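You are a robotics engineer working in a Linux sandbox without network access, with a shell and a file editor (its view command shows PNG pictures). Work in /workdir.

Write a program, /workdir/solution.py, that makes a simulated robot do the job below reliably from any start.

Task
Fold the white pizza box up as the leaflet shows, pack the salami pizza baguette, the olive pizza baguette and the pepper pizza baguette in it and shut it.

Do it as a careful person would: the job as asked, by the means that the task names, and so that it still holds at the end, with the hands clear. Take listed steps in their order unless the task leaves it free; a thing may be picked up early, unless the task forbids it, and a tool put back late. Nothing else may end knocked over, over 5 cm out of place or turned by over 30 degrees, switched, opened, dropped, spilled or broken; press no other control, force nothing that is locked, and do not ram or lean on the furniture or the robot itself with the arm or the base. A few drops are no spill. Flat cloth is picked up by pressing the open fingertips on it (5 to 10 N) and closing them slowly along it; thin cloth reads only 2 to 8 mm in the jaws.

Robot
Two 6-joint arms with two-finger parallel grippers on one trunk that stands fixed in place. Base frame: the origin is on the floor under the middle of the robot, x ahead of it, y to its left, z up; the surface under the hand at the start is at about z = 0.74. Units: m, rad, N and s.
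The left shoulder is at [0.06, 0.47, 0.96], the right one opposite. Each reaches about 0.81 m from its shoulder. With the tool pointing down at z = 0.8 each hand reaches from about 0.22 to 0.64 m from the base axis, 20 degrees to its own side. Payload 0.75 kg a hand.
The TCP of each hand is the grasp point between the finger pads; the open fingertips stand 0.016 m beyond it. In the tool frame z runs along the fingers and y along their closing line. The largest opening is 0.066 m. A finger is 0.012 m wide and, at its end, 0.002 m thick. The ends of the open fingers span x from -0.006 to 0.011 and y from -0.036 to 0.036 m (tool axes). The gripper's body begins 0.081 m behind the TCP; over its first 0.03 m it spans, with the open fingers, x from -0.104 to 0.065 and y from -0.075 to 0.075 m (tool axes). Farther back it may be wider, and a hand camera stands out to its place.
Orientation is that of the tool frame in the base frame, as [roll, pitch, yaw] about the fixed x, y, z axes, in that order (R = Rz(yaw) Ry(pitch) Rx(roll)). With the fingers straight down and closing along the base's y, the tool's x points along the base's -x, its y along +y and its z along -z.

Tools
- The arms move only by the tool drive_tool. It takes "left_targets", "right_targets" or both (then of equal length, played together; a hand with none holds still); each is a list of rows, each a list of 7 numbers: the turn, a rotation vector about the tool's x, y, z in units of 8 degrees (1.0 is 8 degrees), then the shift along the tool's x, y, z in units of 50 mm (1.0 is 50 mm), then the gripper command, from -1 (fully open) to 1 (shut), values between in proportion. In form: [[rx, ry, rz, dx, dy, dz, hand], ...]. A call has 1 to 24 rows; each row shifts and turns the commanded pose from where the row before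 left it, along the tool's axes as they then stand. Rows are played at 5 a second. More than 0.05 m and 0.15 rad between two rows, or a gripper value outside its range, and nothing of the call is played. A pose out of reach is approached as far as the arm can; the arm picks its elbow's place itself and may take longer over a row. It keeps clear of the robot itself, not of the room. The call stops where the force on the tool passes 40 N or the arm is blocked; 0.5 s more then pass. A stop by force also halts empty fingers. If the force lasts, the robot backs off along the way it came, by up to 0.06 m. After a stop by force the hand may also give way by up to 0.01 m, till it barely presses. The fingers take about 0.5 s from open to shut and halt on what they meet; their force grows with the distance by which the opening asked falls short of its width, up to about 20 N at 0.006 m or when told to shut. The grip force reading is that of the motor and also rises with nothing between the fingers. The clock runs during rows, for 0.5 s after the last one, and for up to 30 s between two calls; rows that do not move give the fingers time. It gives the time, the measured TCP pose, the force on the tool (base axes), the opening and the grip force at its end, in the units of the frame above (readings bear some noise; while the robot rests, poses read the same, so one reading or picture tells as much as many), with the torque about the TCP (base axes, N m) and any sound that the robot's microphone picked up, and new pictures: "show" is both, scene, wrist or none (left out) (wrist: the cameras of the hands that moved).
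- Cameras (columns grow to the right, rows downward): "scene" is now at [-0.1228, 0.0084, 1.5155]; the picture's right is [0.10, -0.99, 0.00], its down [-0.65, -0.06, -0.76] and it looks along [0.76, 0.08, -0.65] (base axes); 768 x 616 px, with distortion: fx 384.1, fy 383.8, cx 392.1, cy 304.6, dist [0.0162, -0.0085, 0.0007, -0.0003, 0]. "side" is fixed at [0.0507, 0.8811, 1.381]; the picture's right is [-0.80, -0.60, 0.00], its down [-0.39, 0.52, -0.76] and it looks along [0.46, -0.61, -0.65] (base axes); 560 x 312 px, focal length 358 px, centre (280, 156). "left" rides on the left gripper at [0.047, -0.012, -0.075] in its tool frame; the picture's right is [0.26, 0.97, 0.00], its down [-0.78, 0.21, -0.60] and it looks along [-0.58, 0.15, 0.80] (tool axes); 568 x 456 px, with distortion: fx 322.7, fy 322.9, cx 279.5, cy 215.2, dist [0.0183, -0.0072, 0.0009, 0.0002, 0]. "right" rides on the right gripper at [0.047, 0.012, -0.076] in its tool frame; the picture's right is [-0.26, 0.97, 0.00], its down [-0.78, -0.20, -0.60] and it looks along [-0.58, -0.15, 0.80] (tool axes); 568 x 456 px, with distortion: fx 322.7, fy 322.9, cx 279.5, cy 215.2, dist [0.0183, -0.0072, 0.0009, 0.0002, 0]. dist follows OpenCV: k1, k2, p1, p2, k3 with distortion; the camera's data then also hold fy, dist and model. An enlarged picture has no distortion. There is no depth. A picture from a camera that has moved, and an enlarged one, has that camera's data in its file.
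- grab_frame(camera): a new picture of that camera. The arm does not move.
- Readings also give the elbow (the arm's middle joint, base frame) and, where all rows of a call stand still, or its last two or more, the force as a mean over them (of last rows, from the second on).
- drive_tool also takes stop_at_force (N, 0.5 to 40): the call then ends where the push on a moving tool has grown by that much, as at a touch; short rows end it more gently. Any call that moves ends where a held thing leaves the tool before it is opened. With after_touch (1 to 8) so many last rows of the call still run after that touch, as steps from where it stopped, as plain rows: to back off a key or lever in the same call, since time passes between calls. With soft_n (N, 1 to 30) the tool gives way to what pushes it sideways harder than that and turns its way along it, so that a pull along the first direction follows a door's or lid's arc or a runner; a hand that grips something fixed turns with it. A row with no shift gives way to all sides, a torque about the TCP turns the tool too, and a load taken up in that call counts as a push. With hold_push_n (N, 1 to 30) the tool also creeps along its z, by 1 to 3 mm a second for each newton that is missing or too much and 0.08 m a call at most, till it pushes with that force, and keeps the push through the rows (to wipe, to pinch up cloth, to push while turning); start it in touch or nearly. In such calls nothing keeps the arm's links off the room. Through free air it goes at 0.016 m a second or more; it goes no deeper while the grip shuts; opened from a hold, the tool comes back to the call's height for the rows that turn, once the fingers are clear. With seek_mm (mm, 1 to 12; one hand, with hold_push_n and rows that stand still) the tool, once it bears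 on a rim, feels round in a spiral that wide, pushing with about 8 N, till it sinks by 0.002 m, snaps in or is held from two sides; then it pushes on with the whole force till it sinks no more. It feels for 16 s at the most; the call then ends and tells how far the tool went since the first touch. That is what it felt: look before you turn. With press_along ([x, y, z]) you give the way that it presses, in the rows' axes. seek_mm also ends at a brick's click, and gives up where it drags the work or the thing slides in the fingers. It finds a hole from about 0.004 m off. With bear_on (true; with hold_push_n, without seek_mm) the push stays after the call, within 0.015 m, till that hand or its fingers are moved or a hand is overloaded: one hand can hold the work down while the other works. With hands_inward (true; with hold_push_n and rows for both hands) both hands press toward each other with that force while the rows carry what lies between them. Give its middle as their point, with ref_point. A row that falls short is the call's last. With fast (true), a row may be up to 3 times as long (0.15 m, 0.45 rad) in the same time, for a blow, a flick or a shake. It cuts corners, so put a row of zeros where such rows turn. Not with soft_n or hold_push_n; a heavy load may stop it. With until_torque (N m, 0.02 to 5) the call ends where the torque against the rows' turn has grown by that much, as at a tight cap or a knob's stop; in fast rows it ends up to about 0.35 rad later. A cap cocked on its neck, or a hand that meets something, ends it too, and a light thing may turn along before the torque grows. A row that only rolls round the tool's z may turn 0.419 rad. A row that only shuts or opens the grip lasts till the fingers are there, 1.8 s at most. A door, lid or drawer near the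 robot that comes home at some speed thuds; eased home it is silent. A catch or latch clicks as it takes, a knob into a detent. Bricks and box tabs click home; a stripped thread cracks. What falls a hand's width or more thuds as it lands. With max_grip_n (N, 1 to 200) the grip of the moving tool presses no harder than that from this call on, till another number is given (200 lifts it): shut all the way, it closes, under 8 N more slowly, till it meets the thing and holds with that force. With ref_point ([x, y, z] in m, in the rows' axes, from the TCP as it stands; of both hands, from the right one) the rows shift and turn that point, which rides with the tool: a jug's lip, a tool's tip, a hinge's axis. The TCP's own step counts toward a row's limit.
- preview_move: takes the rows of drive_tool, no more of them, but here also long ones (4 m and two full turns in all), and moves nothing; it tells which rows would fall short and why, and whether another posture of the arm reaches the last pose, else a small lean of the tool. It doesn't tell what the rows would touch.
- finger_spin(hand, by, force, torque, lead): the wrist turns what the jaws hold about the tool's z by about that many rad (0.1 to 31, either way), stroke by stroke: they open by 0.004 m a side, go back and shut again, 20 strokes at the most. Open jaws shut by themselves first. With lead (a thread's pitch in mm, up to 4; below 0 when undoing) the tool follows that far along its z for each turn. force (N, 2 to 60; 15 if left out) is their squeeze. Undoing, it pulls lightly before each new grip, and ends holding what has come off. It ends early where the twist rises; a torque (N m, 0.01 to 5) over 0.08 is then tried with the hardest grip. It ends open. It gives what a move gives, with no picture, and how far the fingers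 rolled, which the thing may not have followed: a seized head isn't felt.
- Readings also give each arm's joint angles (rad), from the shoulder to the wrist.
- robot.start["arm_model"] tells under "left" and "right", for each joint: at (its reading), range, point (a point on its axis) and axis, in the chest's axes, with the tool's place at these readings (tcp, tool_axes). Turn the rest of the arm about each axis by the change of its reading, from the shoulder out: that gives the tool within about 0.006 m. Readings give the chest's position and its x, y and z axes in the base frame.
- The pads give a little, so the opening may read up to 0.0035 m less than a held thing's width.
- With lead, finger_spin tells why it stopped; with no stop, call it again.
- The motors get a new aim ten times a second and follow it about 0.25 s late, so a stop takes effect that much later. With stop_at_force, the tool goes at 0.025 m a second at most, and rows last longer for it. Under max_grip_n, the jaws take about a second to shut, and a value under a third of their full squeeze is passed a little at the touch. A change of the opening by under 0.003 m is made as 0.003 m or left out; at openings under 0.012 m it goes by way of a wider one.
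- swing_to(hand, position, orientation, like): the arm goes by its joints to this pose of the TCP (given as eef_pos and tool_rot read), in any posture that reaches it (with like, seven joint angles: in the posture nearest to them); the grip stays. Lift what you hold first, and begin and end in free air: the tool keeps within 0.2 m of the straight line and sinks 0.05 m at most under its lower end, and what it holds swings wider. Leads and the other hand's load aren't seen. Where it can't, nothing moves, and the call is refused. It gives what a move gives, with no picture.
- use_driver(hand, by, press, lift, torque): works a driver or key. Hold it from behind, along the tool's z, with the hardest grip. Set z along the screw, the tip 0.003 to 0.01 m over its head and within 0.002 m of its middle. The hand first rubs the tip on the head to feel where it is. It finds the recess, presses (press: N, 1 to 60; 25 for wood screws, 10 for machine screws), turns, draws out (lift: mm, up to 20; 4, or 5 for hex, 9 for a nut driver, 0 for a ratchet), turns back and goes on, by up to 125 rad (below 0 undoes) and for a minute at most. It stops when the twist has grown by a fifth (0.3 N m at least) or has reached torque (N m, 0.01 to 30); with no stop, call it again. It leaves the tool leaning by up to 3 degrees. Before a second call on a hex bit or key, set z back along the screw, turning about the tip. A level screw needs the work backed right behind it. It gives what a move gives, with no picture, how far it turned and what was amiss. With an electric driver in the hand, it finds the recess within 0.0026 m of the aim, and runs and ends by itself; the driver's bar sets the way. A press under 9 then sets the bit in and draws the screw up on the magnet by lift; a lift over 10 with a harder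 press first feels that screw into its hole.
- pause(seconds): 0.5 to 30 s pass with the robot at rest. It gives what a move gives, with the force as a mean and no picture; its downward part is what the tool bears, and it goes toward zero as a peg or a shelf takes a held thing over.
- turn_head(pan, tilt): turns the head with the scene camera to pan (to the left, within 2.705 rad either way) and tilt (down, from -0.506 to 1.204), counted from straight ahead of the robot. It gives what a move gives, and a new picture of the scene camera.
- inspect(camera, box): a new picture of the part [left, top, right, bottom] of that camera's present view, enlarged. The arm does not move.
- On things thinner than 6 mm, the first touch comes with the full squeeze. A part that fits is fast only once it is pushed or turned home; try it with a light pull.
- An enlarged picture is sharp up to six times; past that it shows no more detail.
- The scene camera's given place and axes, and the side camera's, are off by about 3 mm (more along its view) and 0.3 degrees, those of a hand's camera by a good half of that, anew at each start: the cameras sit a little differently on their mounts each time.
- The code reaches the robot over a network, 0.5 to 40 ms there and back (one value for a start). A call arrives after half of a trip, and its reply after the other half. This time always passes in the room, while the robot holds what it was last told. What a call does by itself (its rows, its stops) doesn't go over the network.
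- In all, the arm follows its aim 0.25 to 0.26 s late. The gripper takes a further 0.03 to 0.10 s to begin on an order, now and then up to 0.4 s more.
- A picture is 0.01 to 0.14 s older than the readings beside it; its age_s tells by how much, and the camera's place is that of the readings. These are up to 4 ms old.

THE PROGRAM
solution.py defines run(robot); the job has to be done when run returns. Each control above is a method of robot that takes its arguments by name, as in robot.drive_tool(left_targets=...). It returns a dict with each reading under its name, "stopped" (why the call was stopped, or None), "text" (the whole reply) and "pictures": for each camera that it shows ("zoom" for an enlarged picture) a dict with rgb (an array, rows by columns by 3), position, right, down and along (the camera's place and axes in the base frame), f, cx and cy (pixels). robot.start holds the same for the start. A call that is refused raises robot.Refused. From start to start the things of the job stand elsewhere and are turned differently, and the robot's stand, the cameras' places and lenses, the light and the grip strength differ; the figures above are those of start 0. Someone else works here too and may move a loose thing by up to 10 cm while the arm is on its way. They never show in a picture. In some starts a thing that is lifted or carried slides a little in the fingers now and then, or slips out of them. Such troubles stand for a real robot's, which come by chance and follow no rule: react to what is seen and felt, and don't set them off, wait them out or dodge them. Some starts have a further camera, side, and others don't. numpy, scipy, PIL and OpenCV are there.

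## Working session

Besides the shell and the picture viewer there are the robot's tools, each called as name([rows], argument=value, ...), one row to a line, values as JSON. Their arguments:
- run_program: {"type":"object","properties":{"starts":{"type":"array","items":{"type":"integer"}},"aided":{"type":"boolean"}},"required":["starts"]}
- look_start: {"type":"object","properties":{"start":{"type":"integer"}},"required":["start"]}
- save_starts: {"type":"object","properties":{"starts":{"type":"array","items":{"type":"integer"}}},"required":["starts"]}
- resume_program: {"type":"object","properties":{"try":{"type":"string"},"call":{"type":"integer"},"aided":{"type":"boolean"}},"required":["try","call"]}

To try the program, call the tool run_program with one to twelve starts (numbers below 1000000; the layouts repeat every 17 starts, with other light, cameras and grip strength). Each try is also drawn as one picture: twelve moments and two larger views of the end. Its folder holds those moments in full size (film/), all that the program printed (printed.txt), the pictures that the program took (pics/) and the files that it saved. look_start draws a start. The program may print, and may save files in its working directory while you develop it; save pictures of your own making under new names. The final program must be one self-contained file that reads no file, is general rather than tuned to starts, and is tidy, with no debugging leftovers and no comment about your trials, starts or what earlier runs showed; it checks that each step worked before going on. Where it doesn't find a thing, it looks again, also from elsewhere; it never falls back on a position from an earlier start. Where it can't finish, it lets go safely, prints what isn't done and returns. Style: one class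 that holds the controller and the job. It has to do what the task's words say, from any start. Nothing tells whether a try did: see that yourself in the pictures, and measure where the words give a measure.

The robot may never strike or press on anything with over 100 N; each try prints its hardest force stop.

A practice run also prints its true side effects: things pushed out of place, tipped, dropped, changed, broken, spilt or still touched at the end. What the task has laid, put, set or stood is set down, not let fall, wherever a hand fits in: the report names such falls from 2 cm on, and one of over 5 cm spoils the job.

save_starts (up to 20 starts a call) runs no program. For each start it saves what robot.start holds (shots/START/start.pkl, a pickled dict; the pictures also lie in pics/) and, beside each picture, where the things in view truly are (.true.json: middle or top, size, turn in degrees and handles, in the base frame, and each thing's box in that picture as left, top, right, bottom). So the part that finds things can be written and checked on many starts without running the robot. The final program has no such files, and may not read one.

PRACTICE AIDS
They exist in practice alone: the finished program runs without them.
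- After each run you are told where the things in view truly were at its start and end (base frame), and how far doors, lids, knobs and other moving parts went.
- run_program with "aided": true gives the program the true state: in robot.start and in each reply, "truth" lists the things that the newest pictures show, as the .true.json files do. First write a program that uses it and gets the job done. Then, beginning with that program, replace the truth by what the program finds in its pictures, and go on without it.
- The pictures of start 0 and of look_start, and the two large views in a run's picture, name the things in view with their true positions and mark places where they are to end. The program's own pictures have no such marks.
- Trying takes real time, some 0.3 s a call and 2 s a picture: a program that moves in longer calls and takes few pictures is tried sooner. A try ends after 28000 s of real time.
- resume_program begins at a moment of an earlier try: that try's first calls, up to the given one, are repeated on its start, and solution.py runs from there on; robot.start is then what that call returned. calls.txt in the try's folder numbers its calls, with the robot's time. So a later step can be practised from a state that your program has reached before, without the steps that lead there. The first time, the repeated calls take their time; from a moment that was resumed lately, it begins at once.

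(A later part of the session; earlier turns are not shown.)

```bash
cd /workdir; ls; ls src; wc -l src/* sol_chain.py core.py; cat src/a_head.py
```

```text
__pycache__
body.py
boxm.py
cal1.py
core.py
dev.py
dry.py
exp_near.py
fit061.pkl
geo0.py
id1.py
id2.py
id3.py
id4.py
id5.py
id6.py
id7.py
kin.py
last.sh
lay.py
m1.png
m2.png
montage.py
ortho.py
pics
runs
shots
sol_chain.py
sol_front.py
sol_main.py
solution.py
src
start0
a_head.py
c_see.py
  250 src/a_head.py
  261 src/c_see.py
  268 sol_chain.py
  199 core.py
  978 total
"""Fold a pizza box as its leaflet shows, pack three baguettes in it and shut it.

One filter holds the box's place, its hinge angles and the errors of the cameras and the arms.
It is fed by fitting the card's edges to pictures. Every step is planned in the box's frame,
checked by a new look and repeated if it has missed.

Box frame: the origin is under the middle of the bottom, X points away from the robot, Y toward
the lid and Z up. A hand pose is (point between the fingertips, orientation, opening) in it.
Lengths are in metres. Angles are in degrees, except for joints and inside the filter.
"""
from itertools import product
from types import SimpleNamespace

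import cv2
import numpy as np
from scipy.ndimage import gaussian_filter1d, map_coordinates
from scipy.spatial import cKDTree
from scipy.spatial.transform import Rotation


def vec(*values):
    return np.array(values, float)


def unit(v):
    return v / (np.linalg.norm(v, axis=-1, keepdims=True) + 1e-12)


def sind(angle):
    return np.sin(np.radians(angle))


def cosd(angle):
    return np.cos(np.radians(angle))


def heading(v):
    return np.degrees(np.arctan2(v[1], v[0]))


def rotmat(v):
    return cv2.Rodrigues(np.asarray(v, float))[0]


def rotvec(matrix):
    return Rotation.from_matrix(matrix).as_rotvec()


def Rx(angle):
    return rotmat((np.radians(angle), 0, 0))


def Ry(angle):
    return rotmat((0, np.radians(angle), 0))


def Rz(angle):
    return rotmat((0, 0, np.radians(angle)))


def steps(first, last, size):
    """Even steps of at most this size, without the first value and with the last."""
    return np.linspace(first, last, int(np.ceil(abs(last - first) / size)) + 1)[1:]


def block(*spans, spacing=0.014):
    """Points on the faces of a cuboid."""
    axes = [np.r_[low, steps(low, high, spacing)] for low, high in spans]
    return np.array([p for p in product(*axes) if any(v in span for v, span in zip(p, spans))])


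def mirrored(outline):
    return [(-x, y) for x, y in outline[::-1]]


def symmetric(*half):
    return list(half) + mirrored(half)


# The arms.
SHOULDER = {"left": vec(0.06, 0.47, 0.96), "right": vec(0.06, -0.47, 0.96)}
SENSE = {"left": -1, "right": 1}
UPPER_ARM, UPPER_ARM_BEND, FOREARM, HAND = 0.30585, 0.1958, 0.300, 0.1997
TOOL_AXES = np.array([[0, 0, 1], [0, 1, 0], [-1, 0, 0]], float)
JOINT_RANGE = np.radians([[-170, -100, 14, -172, 6, -172], [170, 69, 170, 172, 124, 172]])
JOINT_EASE = np.radians([[-170, -90, 38, -150, 22, -160], [170, 64, 160, 150, 117, 160]])
PARKED = np.radians([-28, -14, 104, 0, 90, 0])
OPEN = 0.066
TIP = vec(0.002, 0, 0.016)
DOWN = np.diag([-1.0, 1, -1])
HAND_BODY = {name: np.vstack([
    block((-0.035, 0.035), (-0.075, 0.075), (-0.111, -0.081)),
    block((-0.032, 0.032), (-0.03, 0.03), (-0.22, -0.111)),
    block((-0.104, -0.06), (-0.022, 0.022), (-0.125, -0.085)),
    block((-0.07, -0.03), (-0.015, 0.015), (-0.15, -0.115)),
    block((0.035, 0.065), (sense * 0.012 - 0.013, sense * 0.012 + 0.013), (-0.095, -0.068)),
]) - TIP for name, sense in SENSE.items()}
PLATFORM_FRONT, PLATFORM_TOP = 0.16, 0.833


def arm_frames(name, q):
    """The fingertip point, the tool's axes, and the axis and origin of each joint."""
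    sense, q = SENSE[name], np.degrees(q)
    turret = Rz(sense * q[0])
    elbow = SHOULDER[name] + UPPER_ARM * (turret @ Ry(q[1] + np.degrees(UPPER_ARM_BEND) - 90))[:, 0]
    forearm = turret @ Ry(q[1] + q[2] - 90)
    wrist = elbow + FOREARM * forearm[:, 0]
    rolled = forearm @ Rx(sense * q[3])
    tool = rolled @ Ry(q[4]) @ Rx(sense * q[5]) @ TOOL_AXES
    axes = [vec(0, 0, sense), turret[:, 1], turret[:, 1],
            sense * forearm[:, 0], rolled[:, 1], sense * tool[:, 2]]
    origins = [SHOULDER[name]] * 2 + [elbow] + [wrist] * 3
    return wrist + tool @ (TIP + (0, 0, HAND)), tool, np.array(axes), np.array(origins)


def arm_joints(name, point, tool):
    """The joint angles for a fingertip point and the tool's axes; a straight arm if too far."""
    sense = SENSE[name]
    wrist = point - tool @ (TIP + (0, 0, HAND)) - SHOULDER[name]
    span = min(np.linalg.norm(wrist), UPPER_ARM + FOREARM - 1e-6)
    rise = np.arctan2(wrist[2], np.hypot(*wrist[:2]))
    upper = rise + np.arccos((UPPER_ARM**2 + span**2 - FOREARM**2) / (2 * UPPER_ARM * span))
    fore = rise - np.arccos((FOREARM**2 + span**2 - UPPER_ARM**2) / (2 * FOREARM * span))
    m = (Rz(heading(wrist)) @ rotmat((0, -fore, 0))).T @ tool @ TOOL_AXES.T
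    return vec(sense * np.radians(heading(wrist)), np.pi / 2 - upper - UPPER_ARM_BEND,
               upper - fore + UPPER_ARM_BEND, sense * np.arctan2(m[1, 0], -m[2, 0]),
               np.arccos(np.clip(m[0, 0], -1, 1)), sense * np.arctan2(m[0, 1], m[0, 2]))


def joint_lag(q, way):
    """How far the soft joints stay behind their aim, by weight and by friction."""
    out = UPPER_ARM * np.sin(q[1] + UPPER_ARM_BEND) + FOREARM * np.sin(q[1] + q[2]) - 0.42
    weight = vec(0, -0.42 - 3.6 * out, 0.15 + 1.9 * out, 0, -0.15 - 1.3 * out, 0)
    return np.radians(weight + way * vec(0.15, 0.95 + 2.1 * out, 0.45, 0.25, 0.3, 0.2))


# The blank, drawn flat. Each panel has a parent, a point on its hinge, its axis and an outline.
CARD = 0.003
SIDE = [(0.1065, -0.1045), (0.156, -0.1045), (0.156, 0.1045), (0.1065, 0.1045)]
FRONT_EAR = [(0.11, -0.164), (0.1445, -0.164), (0.1545, -0.1445), (0.1545, -0.1033), (0.11, -0.1033)]
BACK_EAR = [(0.11, 0.1033), (0.1545, 0.1033), (0.1545, 0.14), (0.1445, 0.1595), (0.11, 0.1595)]
WING = [(0.1015, 0.1625), (0.11, 0.164), (0.121, 0.172), (0.131, 0.184), (0.1433, 0.206),
        (0.1433, 0.3365), (0.1015, 0.352)]
PANELS = {
    "bottom": (None, None, None, symmetric((0.1065, -0.1065), (0.1065, 0.1065))),
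    "near side": ("bottom", (-0.1065, 0), (0, 1), mirrored(SIDE)),
    "far side": ("bottom", (0.1065, 0), (0, -1), SIDE),
    "near back ear": ("near side", (0, 0.1033), (1, 0), mirrored(BACK_EAR)),
    "far back ear": ("far side", (0, 0.1033), (1, 0), BACK_EAR),
    "near front ear": ("near side", (0, -0.1033), (-1, 0), mirrored(FRONT_EAR)),
    "far front ear": ("far side", (0, -0.1033), (-1, 0), FRONT_EAR),
    "front wall": ("bottom", (0, -0.1065), (-1, 0), symmetric((0.108, -0.1567), (0.108, -0.1065))),
    "wall top": ("front wall", (0, -0.1557), (-1, 0), symmetric((0.1035, -0.1626), (0.1035, -0.1557))),
    "inner wall": ("wall top", (0, -0.1626), (-1, 0), symmetric(
        (0.043, -0.2105), (0.045, -0.2135), (0.077, -0.2135), (0.079, -0.2105), (0.101, -0.2105),
        (0.1035, -0.1626))),
    "back wall": ("bottom", (0, 0.1065), (1, 0), symmetric((0.107, 0.1065), (0.107, 0.1559))),
    "lid": ("back wall", (0, 0.1559), (1, 0), symmetric((0.103, 0.1559), (0.103, 0.359))),
    "near wing": ("lid", (-0.1015, 0), (0, 1), mirrored(WING)),
    "far wing": ("lid", (0.1015, 0), (0, -1), WING),
    "flap": ("lid", (0, 0.3575), (1, 0), symmetric((0.0965, 0.3575), (0.086, 0.3995))),
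}
NAMES = list(PANELS)
BLANK_FRONT, BLANK_BACK = -0.2135, 0.3995


def draw_blank():
    """A map of the flat blank, one cell a millimetre, that holds the number of each panel."""
    cells = np.full((700, 400), -1, np.int16)
    for number, (*_, outline) in enumerate(PANELS.values()):
        corners = np.round((np.array(outline) + (0.2, 0.25)) * 16000).astype(np.int32)
        cv2.fillPoly(cells, [corners], number, shift=4)
    return cells


BLANK = draw_blank()


def panel_at(points):
    cell = np.clip((points[..., :2] + (0.2005, 0.2505)) * 1000, 0, (399, 699)).astype(int)
    return BLANK[cell[..., 1], cell[..., 0]]


def sample_rims():
    """Points along every panel's outline: place, outward way, panel, and whether it is cut."""
    rows = []
    for number, (*_, outline) in enumerate(PANELS.values()):
        for a, b in zip(np.array(outline), np.roll(outline, -1, 0)):
            count, along = int(np.linalg.norm(b - a) / 0.006), unit(b - a)
            rows += [(*(a + (b - a) * (k + 0.5) / count), 0, along[1], -along[0], 0, number)
                     for k in range(count)]
    rows = np.array(rows)
    point, out = rows[:, :3], rows[:, 3:6]
    return point, out, rows[:, 6].astype(int), panel_at(point + 0.0015 * out) < 0


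def carried_by(hinge):
    """The panels that turn with this one."""
    return [hinge] + [n for child in NAMES if PANELS[child][0] == hinge for n in carried_by(child)]


def panel_frames(angles):
    """For hinge angles by name: how each panel is turned and shifted from the flat drawing."""
    frames = {"bottom": (np.eye(3), vec(0, 0, CARD / 2))}
    for name, (parent, pivot, axis, _) in list(PANELS.items())[1:]:
        turn, shift = frames[parent]
        turned = turn @ rotmat(vec(*axis, 0) * np.radians(angles[name]))
        frames[name] = turned, shift + (turn - turned) @ vec(*pivot, 0)
    return frames


RIM_POINT, RIM_OUT, RIM_PANEL, RIM_CUT = sample_rims()
FACE_POINT = np.array(list(product(np.arange(-0.15, 0.16, 0.012), np.arange(-0.21, 0.4, 0.012), [0])))
FACE_POINT = FACE_POINT[panel_at(FACE_POINT) >= 0]
CARD_POINT, CARD_PANEL = np.vstack([FACE_POINT, RIM_POINT]), np.r_[panel_at(FACE_POINT), RIM_PANEL]
CARRIES = np.array([[name in carried_by(hinge) for hinge in NAMES[1:]] for name in NAMES])

# The filter's state. JITTER is the error of one picture alone, and BOX is x, y, z and yaw. An arm
# has six joint offsets, a shift of its base, and the shift and the turn of its camera's mount.
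JITTER, HEAD, BOX, ANGLES = np.arange(6), np.arange(6, 12), np.arange(12, 16), np.arange(16, 30)
ARM = {"left": np.arange(30, 45), "right": np.arange(45, 60)}
HINGE = dict(zip(NAMES[1:], ANGLES))
ARM_DOUBT = np.r_[np.radians([1.3, 0.6, 0.6, 4, 2, 2.2]), 0.008, 0.004, 0.003, [0.0018] * 3, [0.002] * 3]
FIRST_DOUBT = np.r_[[1] * 6, 0.002, 0.002, 0.004, [0.004] * 3, 1, 1, 0.001, 1, [0.002] * 14,
                    ARM_DOUBT, ARM_DOUBT]


def project(picture, camera, points):
    """The pixels of points, for a camera given as its place and axes."""
    seen = (points - camera[0]) @ camera[1]
    depth = np.maximum(seen[..., 2], 1e-3)
    x, y = seen[..., 0] / depth, seen[..., 1] / depth
    if picture.get("dist") is not None:
        k1, k2, p1, p2, k3 = picture["dist"]
        r = np.minimum(x * x + y * y, 2)
        gain = 1 + r * (k1 + r * (k2 + r * k3))
        x, y = (x * gain + 2 * p1 * x * y + p2 * (r + 2 * x * x),
                y * gain + 2 * p2 * x * y + p1 * (r + 2 * y * y))
    return np.stack([picture["cx"] + picture["f"] * x,
                     picture["cy"] + picture.get("fy", picture["f"]) * y], -1)


def sample(image, pixels, outside=0.0):
    return map_coordinates(image, [pixels[..., 1], pixels[..., 0]], order=1, cval=outside)


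def disc(radius):
    return cv2.getStructuringElement(cv2.MORPH_ELLIPSE, (2 * int(radius) + 1,) * 2)
```

```bash
cd /workdir; cat src/c_see.py
```

```text
    # ---- The box as the filter has it ----

    def box_frame(self, state=None):
        place = (self.state if state is None else state)[BOX]
        return place[:3], rotmat((0, 0, place[3]))

    def angles(self, state=None):
        return dict(zip(HINGE, np.degrees((self.state if state is None else state)[ANGLES])))

    def angle(self, hinge):
        return self.angles()[hinge]

    def to_room(self, point):
        origin, turn = self.box_frame()
        return origin + np.asarray(point) @ turn.T

    def to_box(self, point):
        origin, turn = self.box_frame()
        return (point - origin) @ turn

    def room_frames(self, state):
        """The turns and shifts of all panels, from the flat drawing to the room."""
        origin, turn = self.box_frame(state)
        turns, shifts = map(np.array, zip(*panel_frames(self.angles(state)).values()))
        return turn @ turns, origin + shifts @ turn.T

    def card_points(self, without=()):
        turns, shifts = self.room_frames(self.state)
        points = np.einsum("nij,nj->ni", turns[CARD_PANEL], CARD_POINT) + shifts[CARD_PANEL]
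        return points[~np.isin(CARD_PANEL, [NAMES.index(name) for name in without])]

    def forget(self, indices, doubt):
        self.doubt[indices, :] = self.doubt[:, indices] = 0
        self.doubt[indices, indices] = np.square(doubt)

    def expect(self, angles):
        """Note where hinges should stand now; the next look searches for them."""
        for hinge, angle in angles.items():
            self.state[HINGE[hinge]] = np.radians(angle)
        self.unseen.update(angles)

    # ---- Seeing ----

    def make_view(self, picture, arm=None):
        """A picture with its white balanced on the card, and where it shows card or the robot."""
        rgb = cv2.GaussianBlur(picture["rgb"].astype("f4"), (0, 0), 0.7) + 4
        bright = rgb[rgb[..., 2] >= np.percentile(rgb[..., 2], 94)]
        rgb /= np.median(bright, 0)
        warm = np.log(rgb[..., 0] / rgb[..., 2])
        dark = cv2.morphologyEx((rgb.max(2) < 0.36).astype("u1"), cv2.MORPH_OPEN, disc(4))
        axes = np.array([picture["right"], picture["down"], picture["along"]]).T
        view = SimpleNamespace(
            picture=picture, arm=arm, rgb=rgb, warm=warm, level=np.log(rgb[..., 2]), maps={},
            card=((warm < 0.42) & (rgb[..., 2] > 0.3)).astype("f4"),
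            hidden=cv2.dilate(dark, disc(2)).astype("f4"),
            place=np.array(picture["position"]), axes=Rotation.from_matrix(axes).as_matrix())
        if arm:
            view.q = self.joints(arm)
            point, tool = arm_frames(arm.name, view.q)[:2]
            view.place, view.axes = (view.place - point) @ tool, tool.T @ view.axes
        return view

    def camera(self, view, state):
        """The camera's true place and axes, and the twist of it that each state entry causes."""
        linear, angular = np.zeros((2, len(state), 3))
        if view.arm:
            mine = ARM[view.arm.name]
            q = view.q + state[mine[:6]] + state[JITTER]
            point, tool, joint_axes, origins = arm_frames(view.arm.name, q)
            base, mount = state[mine[6:9]], mine[9:]
            place, axes = point + base + tool @ view.place, tool @ view.axes
            for joints in (mine[:6], JITTER):
                linear[joints], angular[joints] = np.cross(origins + base, joint_axes), joint_axes
            linear[mine[6:9]], mounts = np.eye(3), [mount]
        else:
            place, axes, mounts = view.place, view.axes, [HEAD, JITTER]
        for mount in mounts:
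            place, axes = place + axes @ state[mount[:3]], axes @ rotmat(state[mount[3:]])
            linear[mount[:3]] = angular[mount[3:]] = axes.T
            linear[mount[3:]] = np.cross(place, axes.T)
        return place, axes, np.hstack([linear, angular])

    def visible_edges(self, view, state):
        """The rim points at which white card should end in the picture, and the way across."""
        camera = self.camera(view, state)
        turns, shifts = self.room_frames(state)
        point = np.einsum("nij,nj->ni", turns[RIM_PANEL], RIM_POINT) + shifts[RIM_PANEL]
        out, face = np.einsum("nij,nj->ni", turns[RIM_PANEL], RIM_OUT), turns[RIM_PANEL, :, 2]
        ray = unit(point - camera[0])
        facing, cut_facing = -(face * ray).sum(1), -(out * ray).sum(1)
        face = face * np.sign(facing)[:, None]
        point = point + face * CARD / 2
        beyond = unit(out * np.abs(facing)[:, None] - face * cut_facing[:, None])
        rays = (np.vstack([point, point + 0.006 * beyond]) - camera[0]) @ turns
        eye = np.einsum("pi,pij->pj", camera[0] - shifts, turns)[:, None]
        share = -eye[..., 2] / (rays[..., 2] + 1e-12)
        met = (panel_at(eye + share[..., None] * rays) == np.arange(len(NAMES))[:, None]) & (share > 0)
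        first, behind = np.split(np.where(met, share, 9).min(0), 2)
        depth = (point - camera[0]) @ camera[1][:, 2]
        shown = (depth > 0.03) & ((1 - first) * depth < 0.005) & ((1 - behind) * depth < 0.008)
        shown &= RIM_CUT & (cut_facing > 0.2) | (behind == 9) & (np.abs(facing) > 0.12)
        point, beyond, along = point[shown], beyond[shown], np.cross(out, face)[shown]
        pixel, ahead, past = (project(view.picture, camera, point + 1e-4 * d) for d in (0, along, beyond))
        across = unit(ahead - pixel)[:, ::-1] * (1, -1)
        across *= np.sign((across * (past - pixel)).sum(1))[:, None]
        return SimpleNamespace(point=point, pixel=pixel, across=across, panel=RIM_PANEL[shown],
                               camera=camera, turns=turns, shifts=shifts)

    def evidence(self, view, pixel, across, slack):
        """For each edge point: 1 if the picture has such an edge within the slack, below 0 if not."""
        if slack not in view.maps:
            dx, dy = (cv2.Sobel(view.level, -1, *order, scale=1 / 8) for order in ((1, 0), (0, 1)))
            size, maps = np.hypot(dx, dy), []
            grid = np.dstack(np.meshgrid(*map(np.arange, size.shape[::-1]))).astype("f4")
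            inner = grid + 2.5 * np.dstack([dx, dy]) / (size[..., None] + 1e-9)
            strength = np.clip(size / 0.06 - 0.4, 0, 1) * cv2.remap(view.card, inner, None, 0)
            for way in np.arange(16) * np.pi / 8:
                aligned = -(dx * np.cos(way) + dy * np.sin(way)) > 0.88 * size
                found = cv2.dilate(strength * aligned * (1 - view.hidden), disc(slack))
                found = cv2.GaussianBlur(found, (0, 0), 0.4 * slack)
                maps.append(np.pad(found - 0.45 * (1 - view.hidden), 1))
            view.maps[slack] = np.array(maps)
        maps = view.maps[slack]
        way = np.round(np.arctan2(across[..., 1], across[..., 0]) * 8 / np.pi).astype(int) % 16
        cell = np.clip(pixel + 1.5, 0, (maps.shape[2] - 1, maps.shape[1] - 1)).astype(int)
        return maps[way, cell[..., 1], cell[..., 0]] / 0.55

    def likeliest(self, view, states, slack, costs=0):
        edges = (self.visible_edges(view, state) for state in states)
        scores = [self.evidence(view, e.pixel, e.across, slack).sum() for e in edges]
        return states[np.argmax(np.array(scores) - costs)]

    def search_place(self, view, state, reach, swing, size):
        """Slide and turn the whole box over a grid and return the state that suits best."""
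        edges = self.visible_edges(view, state)
        thin = max(1, int(size / 0.003))
        points, across = edges.point[::thin] - state[BOX[:3]], edges.across[::thin]
        grid = np.r_[-reach, steps(-reach, reach, size)]
        slides = np.array(list(product(grid, grid, [0])))
        slack = max(2, round(0.6 * size * view.picture["f"]))
        best = -np.inf
        for yaw in np.r_[-swing, steps(-swing, swing, 220 * size)]:
            moved = state[BOX[:3]] + slides[:, None] + points @ Rz(yaw).T
            pixels = project(view.picture, edges.camera, moved)
            scores = self.evidence(view, pixels, across @ Rz(-yaw)[:2, :2].T, slack).sum(1)
            if scores.max() > best:
                best, change = scores.max(), np.r_[slides[scores.argmax()], np.radians(yaw)]
        state = state.copy()
        state[BOX] += change
        return state

    def search_angles(self, view, state, expected):
        """Swing each freshly moved hinge through its range, also with its child held level."""
        hinges = [hinge for hinge in HINGE if hinge in self.unseen]
        pairs = [(PANELS[hinge][0], hinge) for hinge in hinges[::-1] if PANELS[hinge][0] in hinges]
        for hinge, child in [(hinge, None) for hinge in hinges] + pairs * 2:
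            for first, second in [(hinge, child)] + [(child, None)] * bool(child):
                size = 1.5 if "lid" in carried_by(first) and not second else 4
                options = np.radians(np.arange(-3, 125, size))
                states = np.tile(state, (len(options), 1))
                states[:, HINGE[first]] = options
                if second:
                    states[:, HINGE[second]] += state[HINGE[first]] - options
                away = np.abs(states - expected)[:, ANGLES].sum(1)
                state = self.likeliest(view, np.vstack([state, states]), 3,
                                       np.r_[np.abs(state - expected)[ANGLES].sum(), away] * 3)
        return state

    def refine(self, view, state, prior, radii):
        """Pull the edges onto the picture's. Returns the state, its doubt and the share that fits."""
        sure = np.linalg.inv(self.doubt)
        for radius in radii:
            edges = self.visible_edges(view, state)
            offsets = np.arange(-radius - 3, radius + 3.1, 0.5)
            pixels = edges.pixel[:, None] + edges.across[:, None] * offsets[:, None]
            level, free = sample(view.level, pixels), sample(view.hidden, pixels, 1) < 0.5
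            drop = (level[:, 4:-8] - level[:, 8:-4]) * (sample(view.card, pixels[:, :-12]) > 0.5)
            drop *= free[:, :-12] & free[:, 12:]
            peak = (np.minimum(drop, 0.2 + 0.2 * drop) * (1 - 0.4 * (offsets[6:-6] / radius)**2)).argmax(1)
            light = np.exp(level)
            fall = np.maximum(light[:, :-1] - light[:, 1:], 0)**2
            fall *= np.abs(offsets[1:] - 0.25 - offsets[6 + peak, None]) < 2.5
            miss = fall @ (offsets[1:] - 0.25) / (fall.sum(1) + 1e-12)
            found = drop[np.arange(len(peak)), peak] > 0.09
            weight = found / (1 + (miss / max(0.8, radius / 3))**2)**2
            jacobian = self.edge_jacobian(view, state, edges, edges.pixel, edges.across)
            total = sure + jacobian.T @ (jacobian * weight[:, None])
            state = state + np.linalg.solve(total, jacobian.T @ (weight * miss) - sure @ (state - prior))
        fits, unhidden = found & (np.abs(miss) < 1.5), free.all(1)
        return state, np.linalg.inv(total), fits[unhidden].sum() / max(unhidden.sum(), 40)

    def edge_jacobian(self, view, state, edges, pixel, across):
        """How many pixels each edge point moves across its edge with each entry of the state."""
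        place, axes, camera_twists = edges.camera
        seen = (edges.point - place) @ axes
        slope = np.c_[across, -(across * seen[:, :2]).sum(1) / seen[:, 2]]
        slope = slope @ axes.T * view.picture["f"] / seen[:, 2:]
        lever = np.c_[slope, np.cross(edges.point, slope)]
        jacobian = -lever @ camera_twists.T
        jacobian[:, BOX[:3]] = slope
        jacobian[:, BOX[3]] = np.cross(edges.point - state[BOX[:3]], slope)[:, 2]
        for number, (_, pivot, axis, _) in list(enumerate(PANELS.values()))[1:]:
            axis = edges.turns[number] @ vec(*axis, 0)
            pivot = edges.turns[number] @ vec(*pivot, 0) + edges.shifts[number]
            moved = lever @ np.r_[np.cross(pivot, axis), axis]
            jacobian[:, ANGLES[number - 1]] = moved * CARRIES[edges.panel, number - 1]
        return jacobian

    def fit_box(self, view, reach):
        """Find the box and its hinges in a view of the scene camera. Returns whether it fits."""
        self.state[JITTER] = 0
        self.forget(JITTER, [0.0003] * 3 + [0.0002] * 3)
        self.forget(BOX[[0, 1, 3]], (0.02, 0.02, 0.1))
        self.forget(ANGLES, [0.2 if hinge in self.unseen else 0.04 for hinge in HINGE])
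        state = self.state
        if reach > 0.03:
            state = self.search_place(view, state, reach, 36, max(0.008, reach / 24))
        state = self.search_place(view, state, 0.021, 6, 0.003)
        state = self.search_angles(view, state, self.state)
        state, doubt, share = self.refine(view, state, state, (6, 4, 3, 2, 2))
        if share > 0.55:
            self.state, self.doubt = state, doubt
        return share > 0.55

    def fit_hand(self, view):
        """Learn an arm's errors from how its camera sees the box. Returns whether it fits."""
        self.state[JITTER] = 0
        self.forget(JITTER, np.radians([0.06, 0.08, 0.08, 0.25, 0.25, 0.25]))
        spread = np.linalg.cholesky(self.doubt + 1e-14 * np.eye(len(self.state)))
        state = self.state
        for count, scale, slack in ((300, 1, 14), (100, 0.4, 8)):
            guesses = state + scale * self.random.standard_normal((count, len(state))) @ spread.T
            state = self.likeliest(view, np.vstack([state, guesses]), slack)
        state, doubt, share = self.refine(view, state, self.state, (18, 12, 8, 5, 3, 2, 2))
        if share > 0.7:
            self.state, self.doubt = state, doubt
        return share > 0.7

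    def from_above(self, view, image, xs, ys, height):
        """An image of the view redrawn on a level grid: rows follow x and columns y."""
        points = np.stack(np.meshgrid(xs, ys, [self.state[BOX[2]] + height], indexing="ij"), -1)
        pixels = project(view.picture, self.camera(view, self.state), points[:, :, 0])
        return cv2.remap(image, pixels.astype("f4"), None, cv2.INTER_LINEAR)

    def measure_table(self, view):
        """Find the table's near edge, and how far the table is free past both ends of the blank."""
        xs, ys = np.arange(0.2, 0.7, 0.002), self.state[BOX[1]] + np.arange(-0.5, 0.7, 0.002)
        red, green, blue = self.from_above(view, view.rgb, xs, ys, 0).transpose(2, 0, 1) + 1e-3
        wood = (red > 1.5 * blue) & (red < 1.65 * green) & (red > 0.35)
        cells = np.stack(np.meshgrid(xs, ys, [0], indexing="ij"), -1)[:, :, 0]
        blank = cv2.dilate((panel_at(self.to_box(cells)) >= 0).astype("u1"), disc(6)) > 0
        rise = gaussian_filter1d(np.log(red), 1, 0, order=1)
        rise = (np.minimum(rise, 0.1) * (np.roll(wood, -4, 0) & ~blank)).sum(1) / (~blank).sum(1)
        rise[xs > self.state[BOX[0]] - 0.05] = 0
        peaks = (rise > 0.5 * rise.max()) & (rise >= np.roll(rise, 1)) & (rise >= np.roll(rise, -1))
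        self.edge = xs[peaks][-1]
        taken = ~(wood | blank) & (xs[:, None] > self.edge + 0.012) & (xs[:, None] < self.edge + 0.28)
        blocked, middle = taken.sum(0) > 8, self.to_room((0, 0.1, 0))[1]
        self.free = (max(ys[blocked & (ys < middle)], default=ys[0]),
                     min(ys[blocked & (ys > middle)], default=ys[-1]))
```

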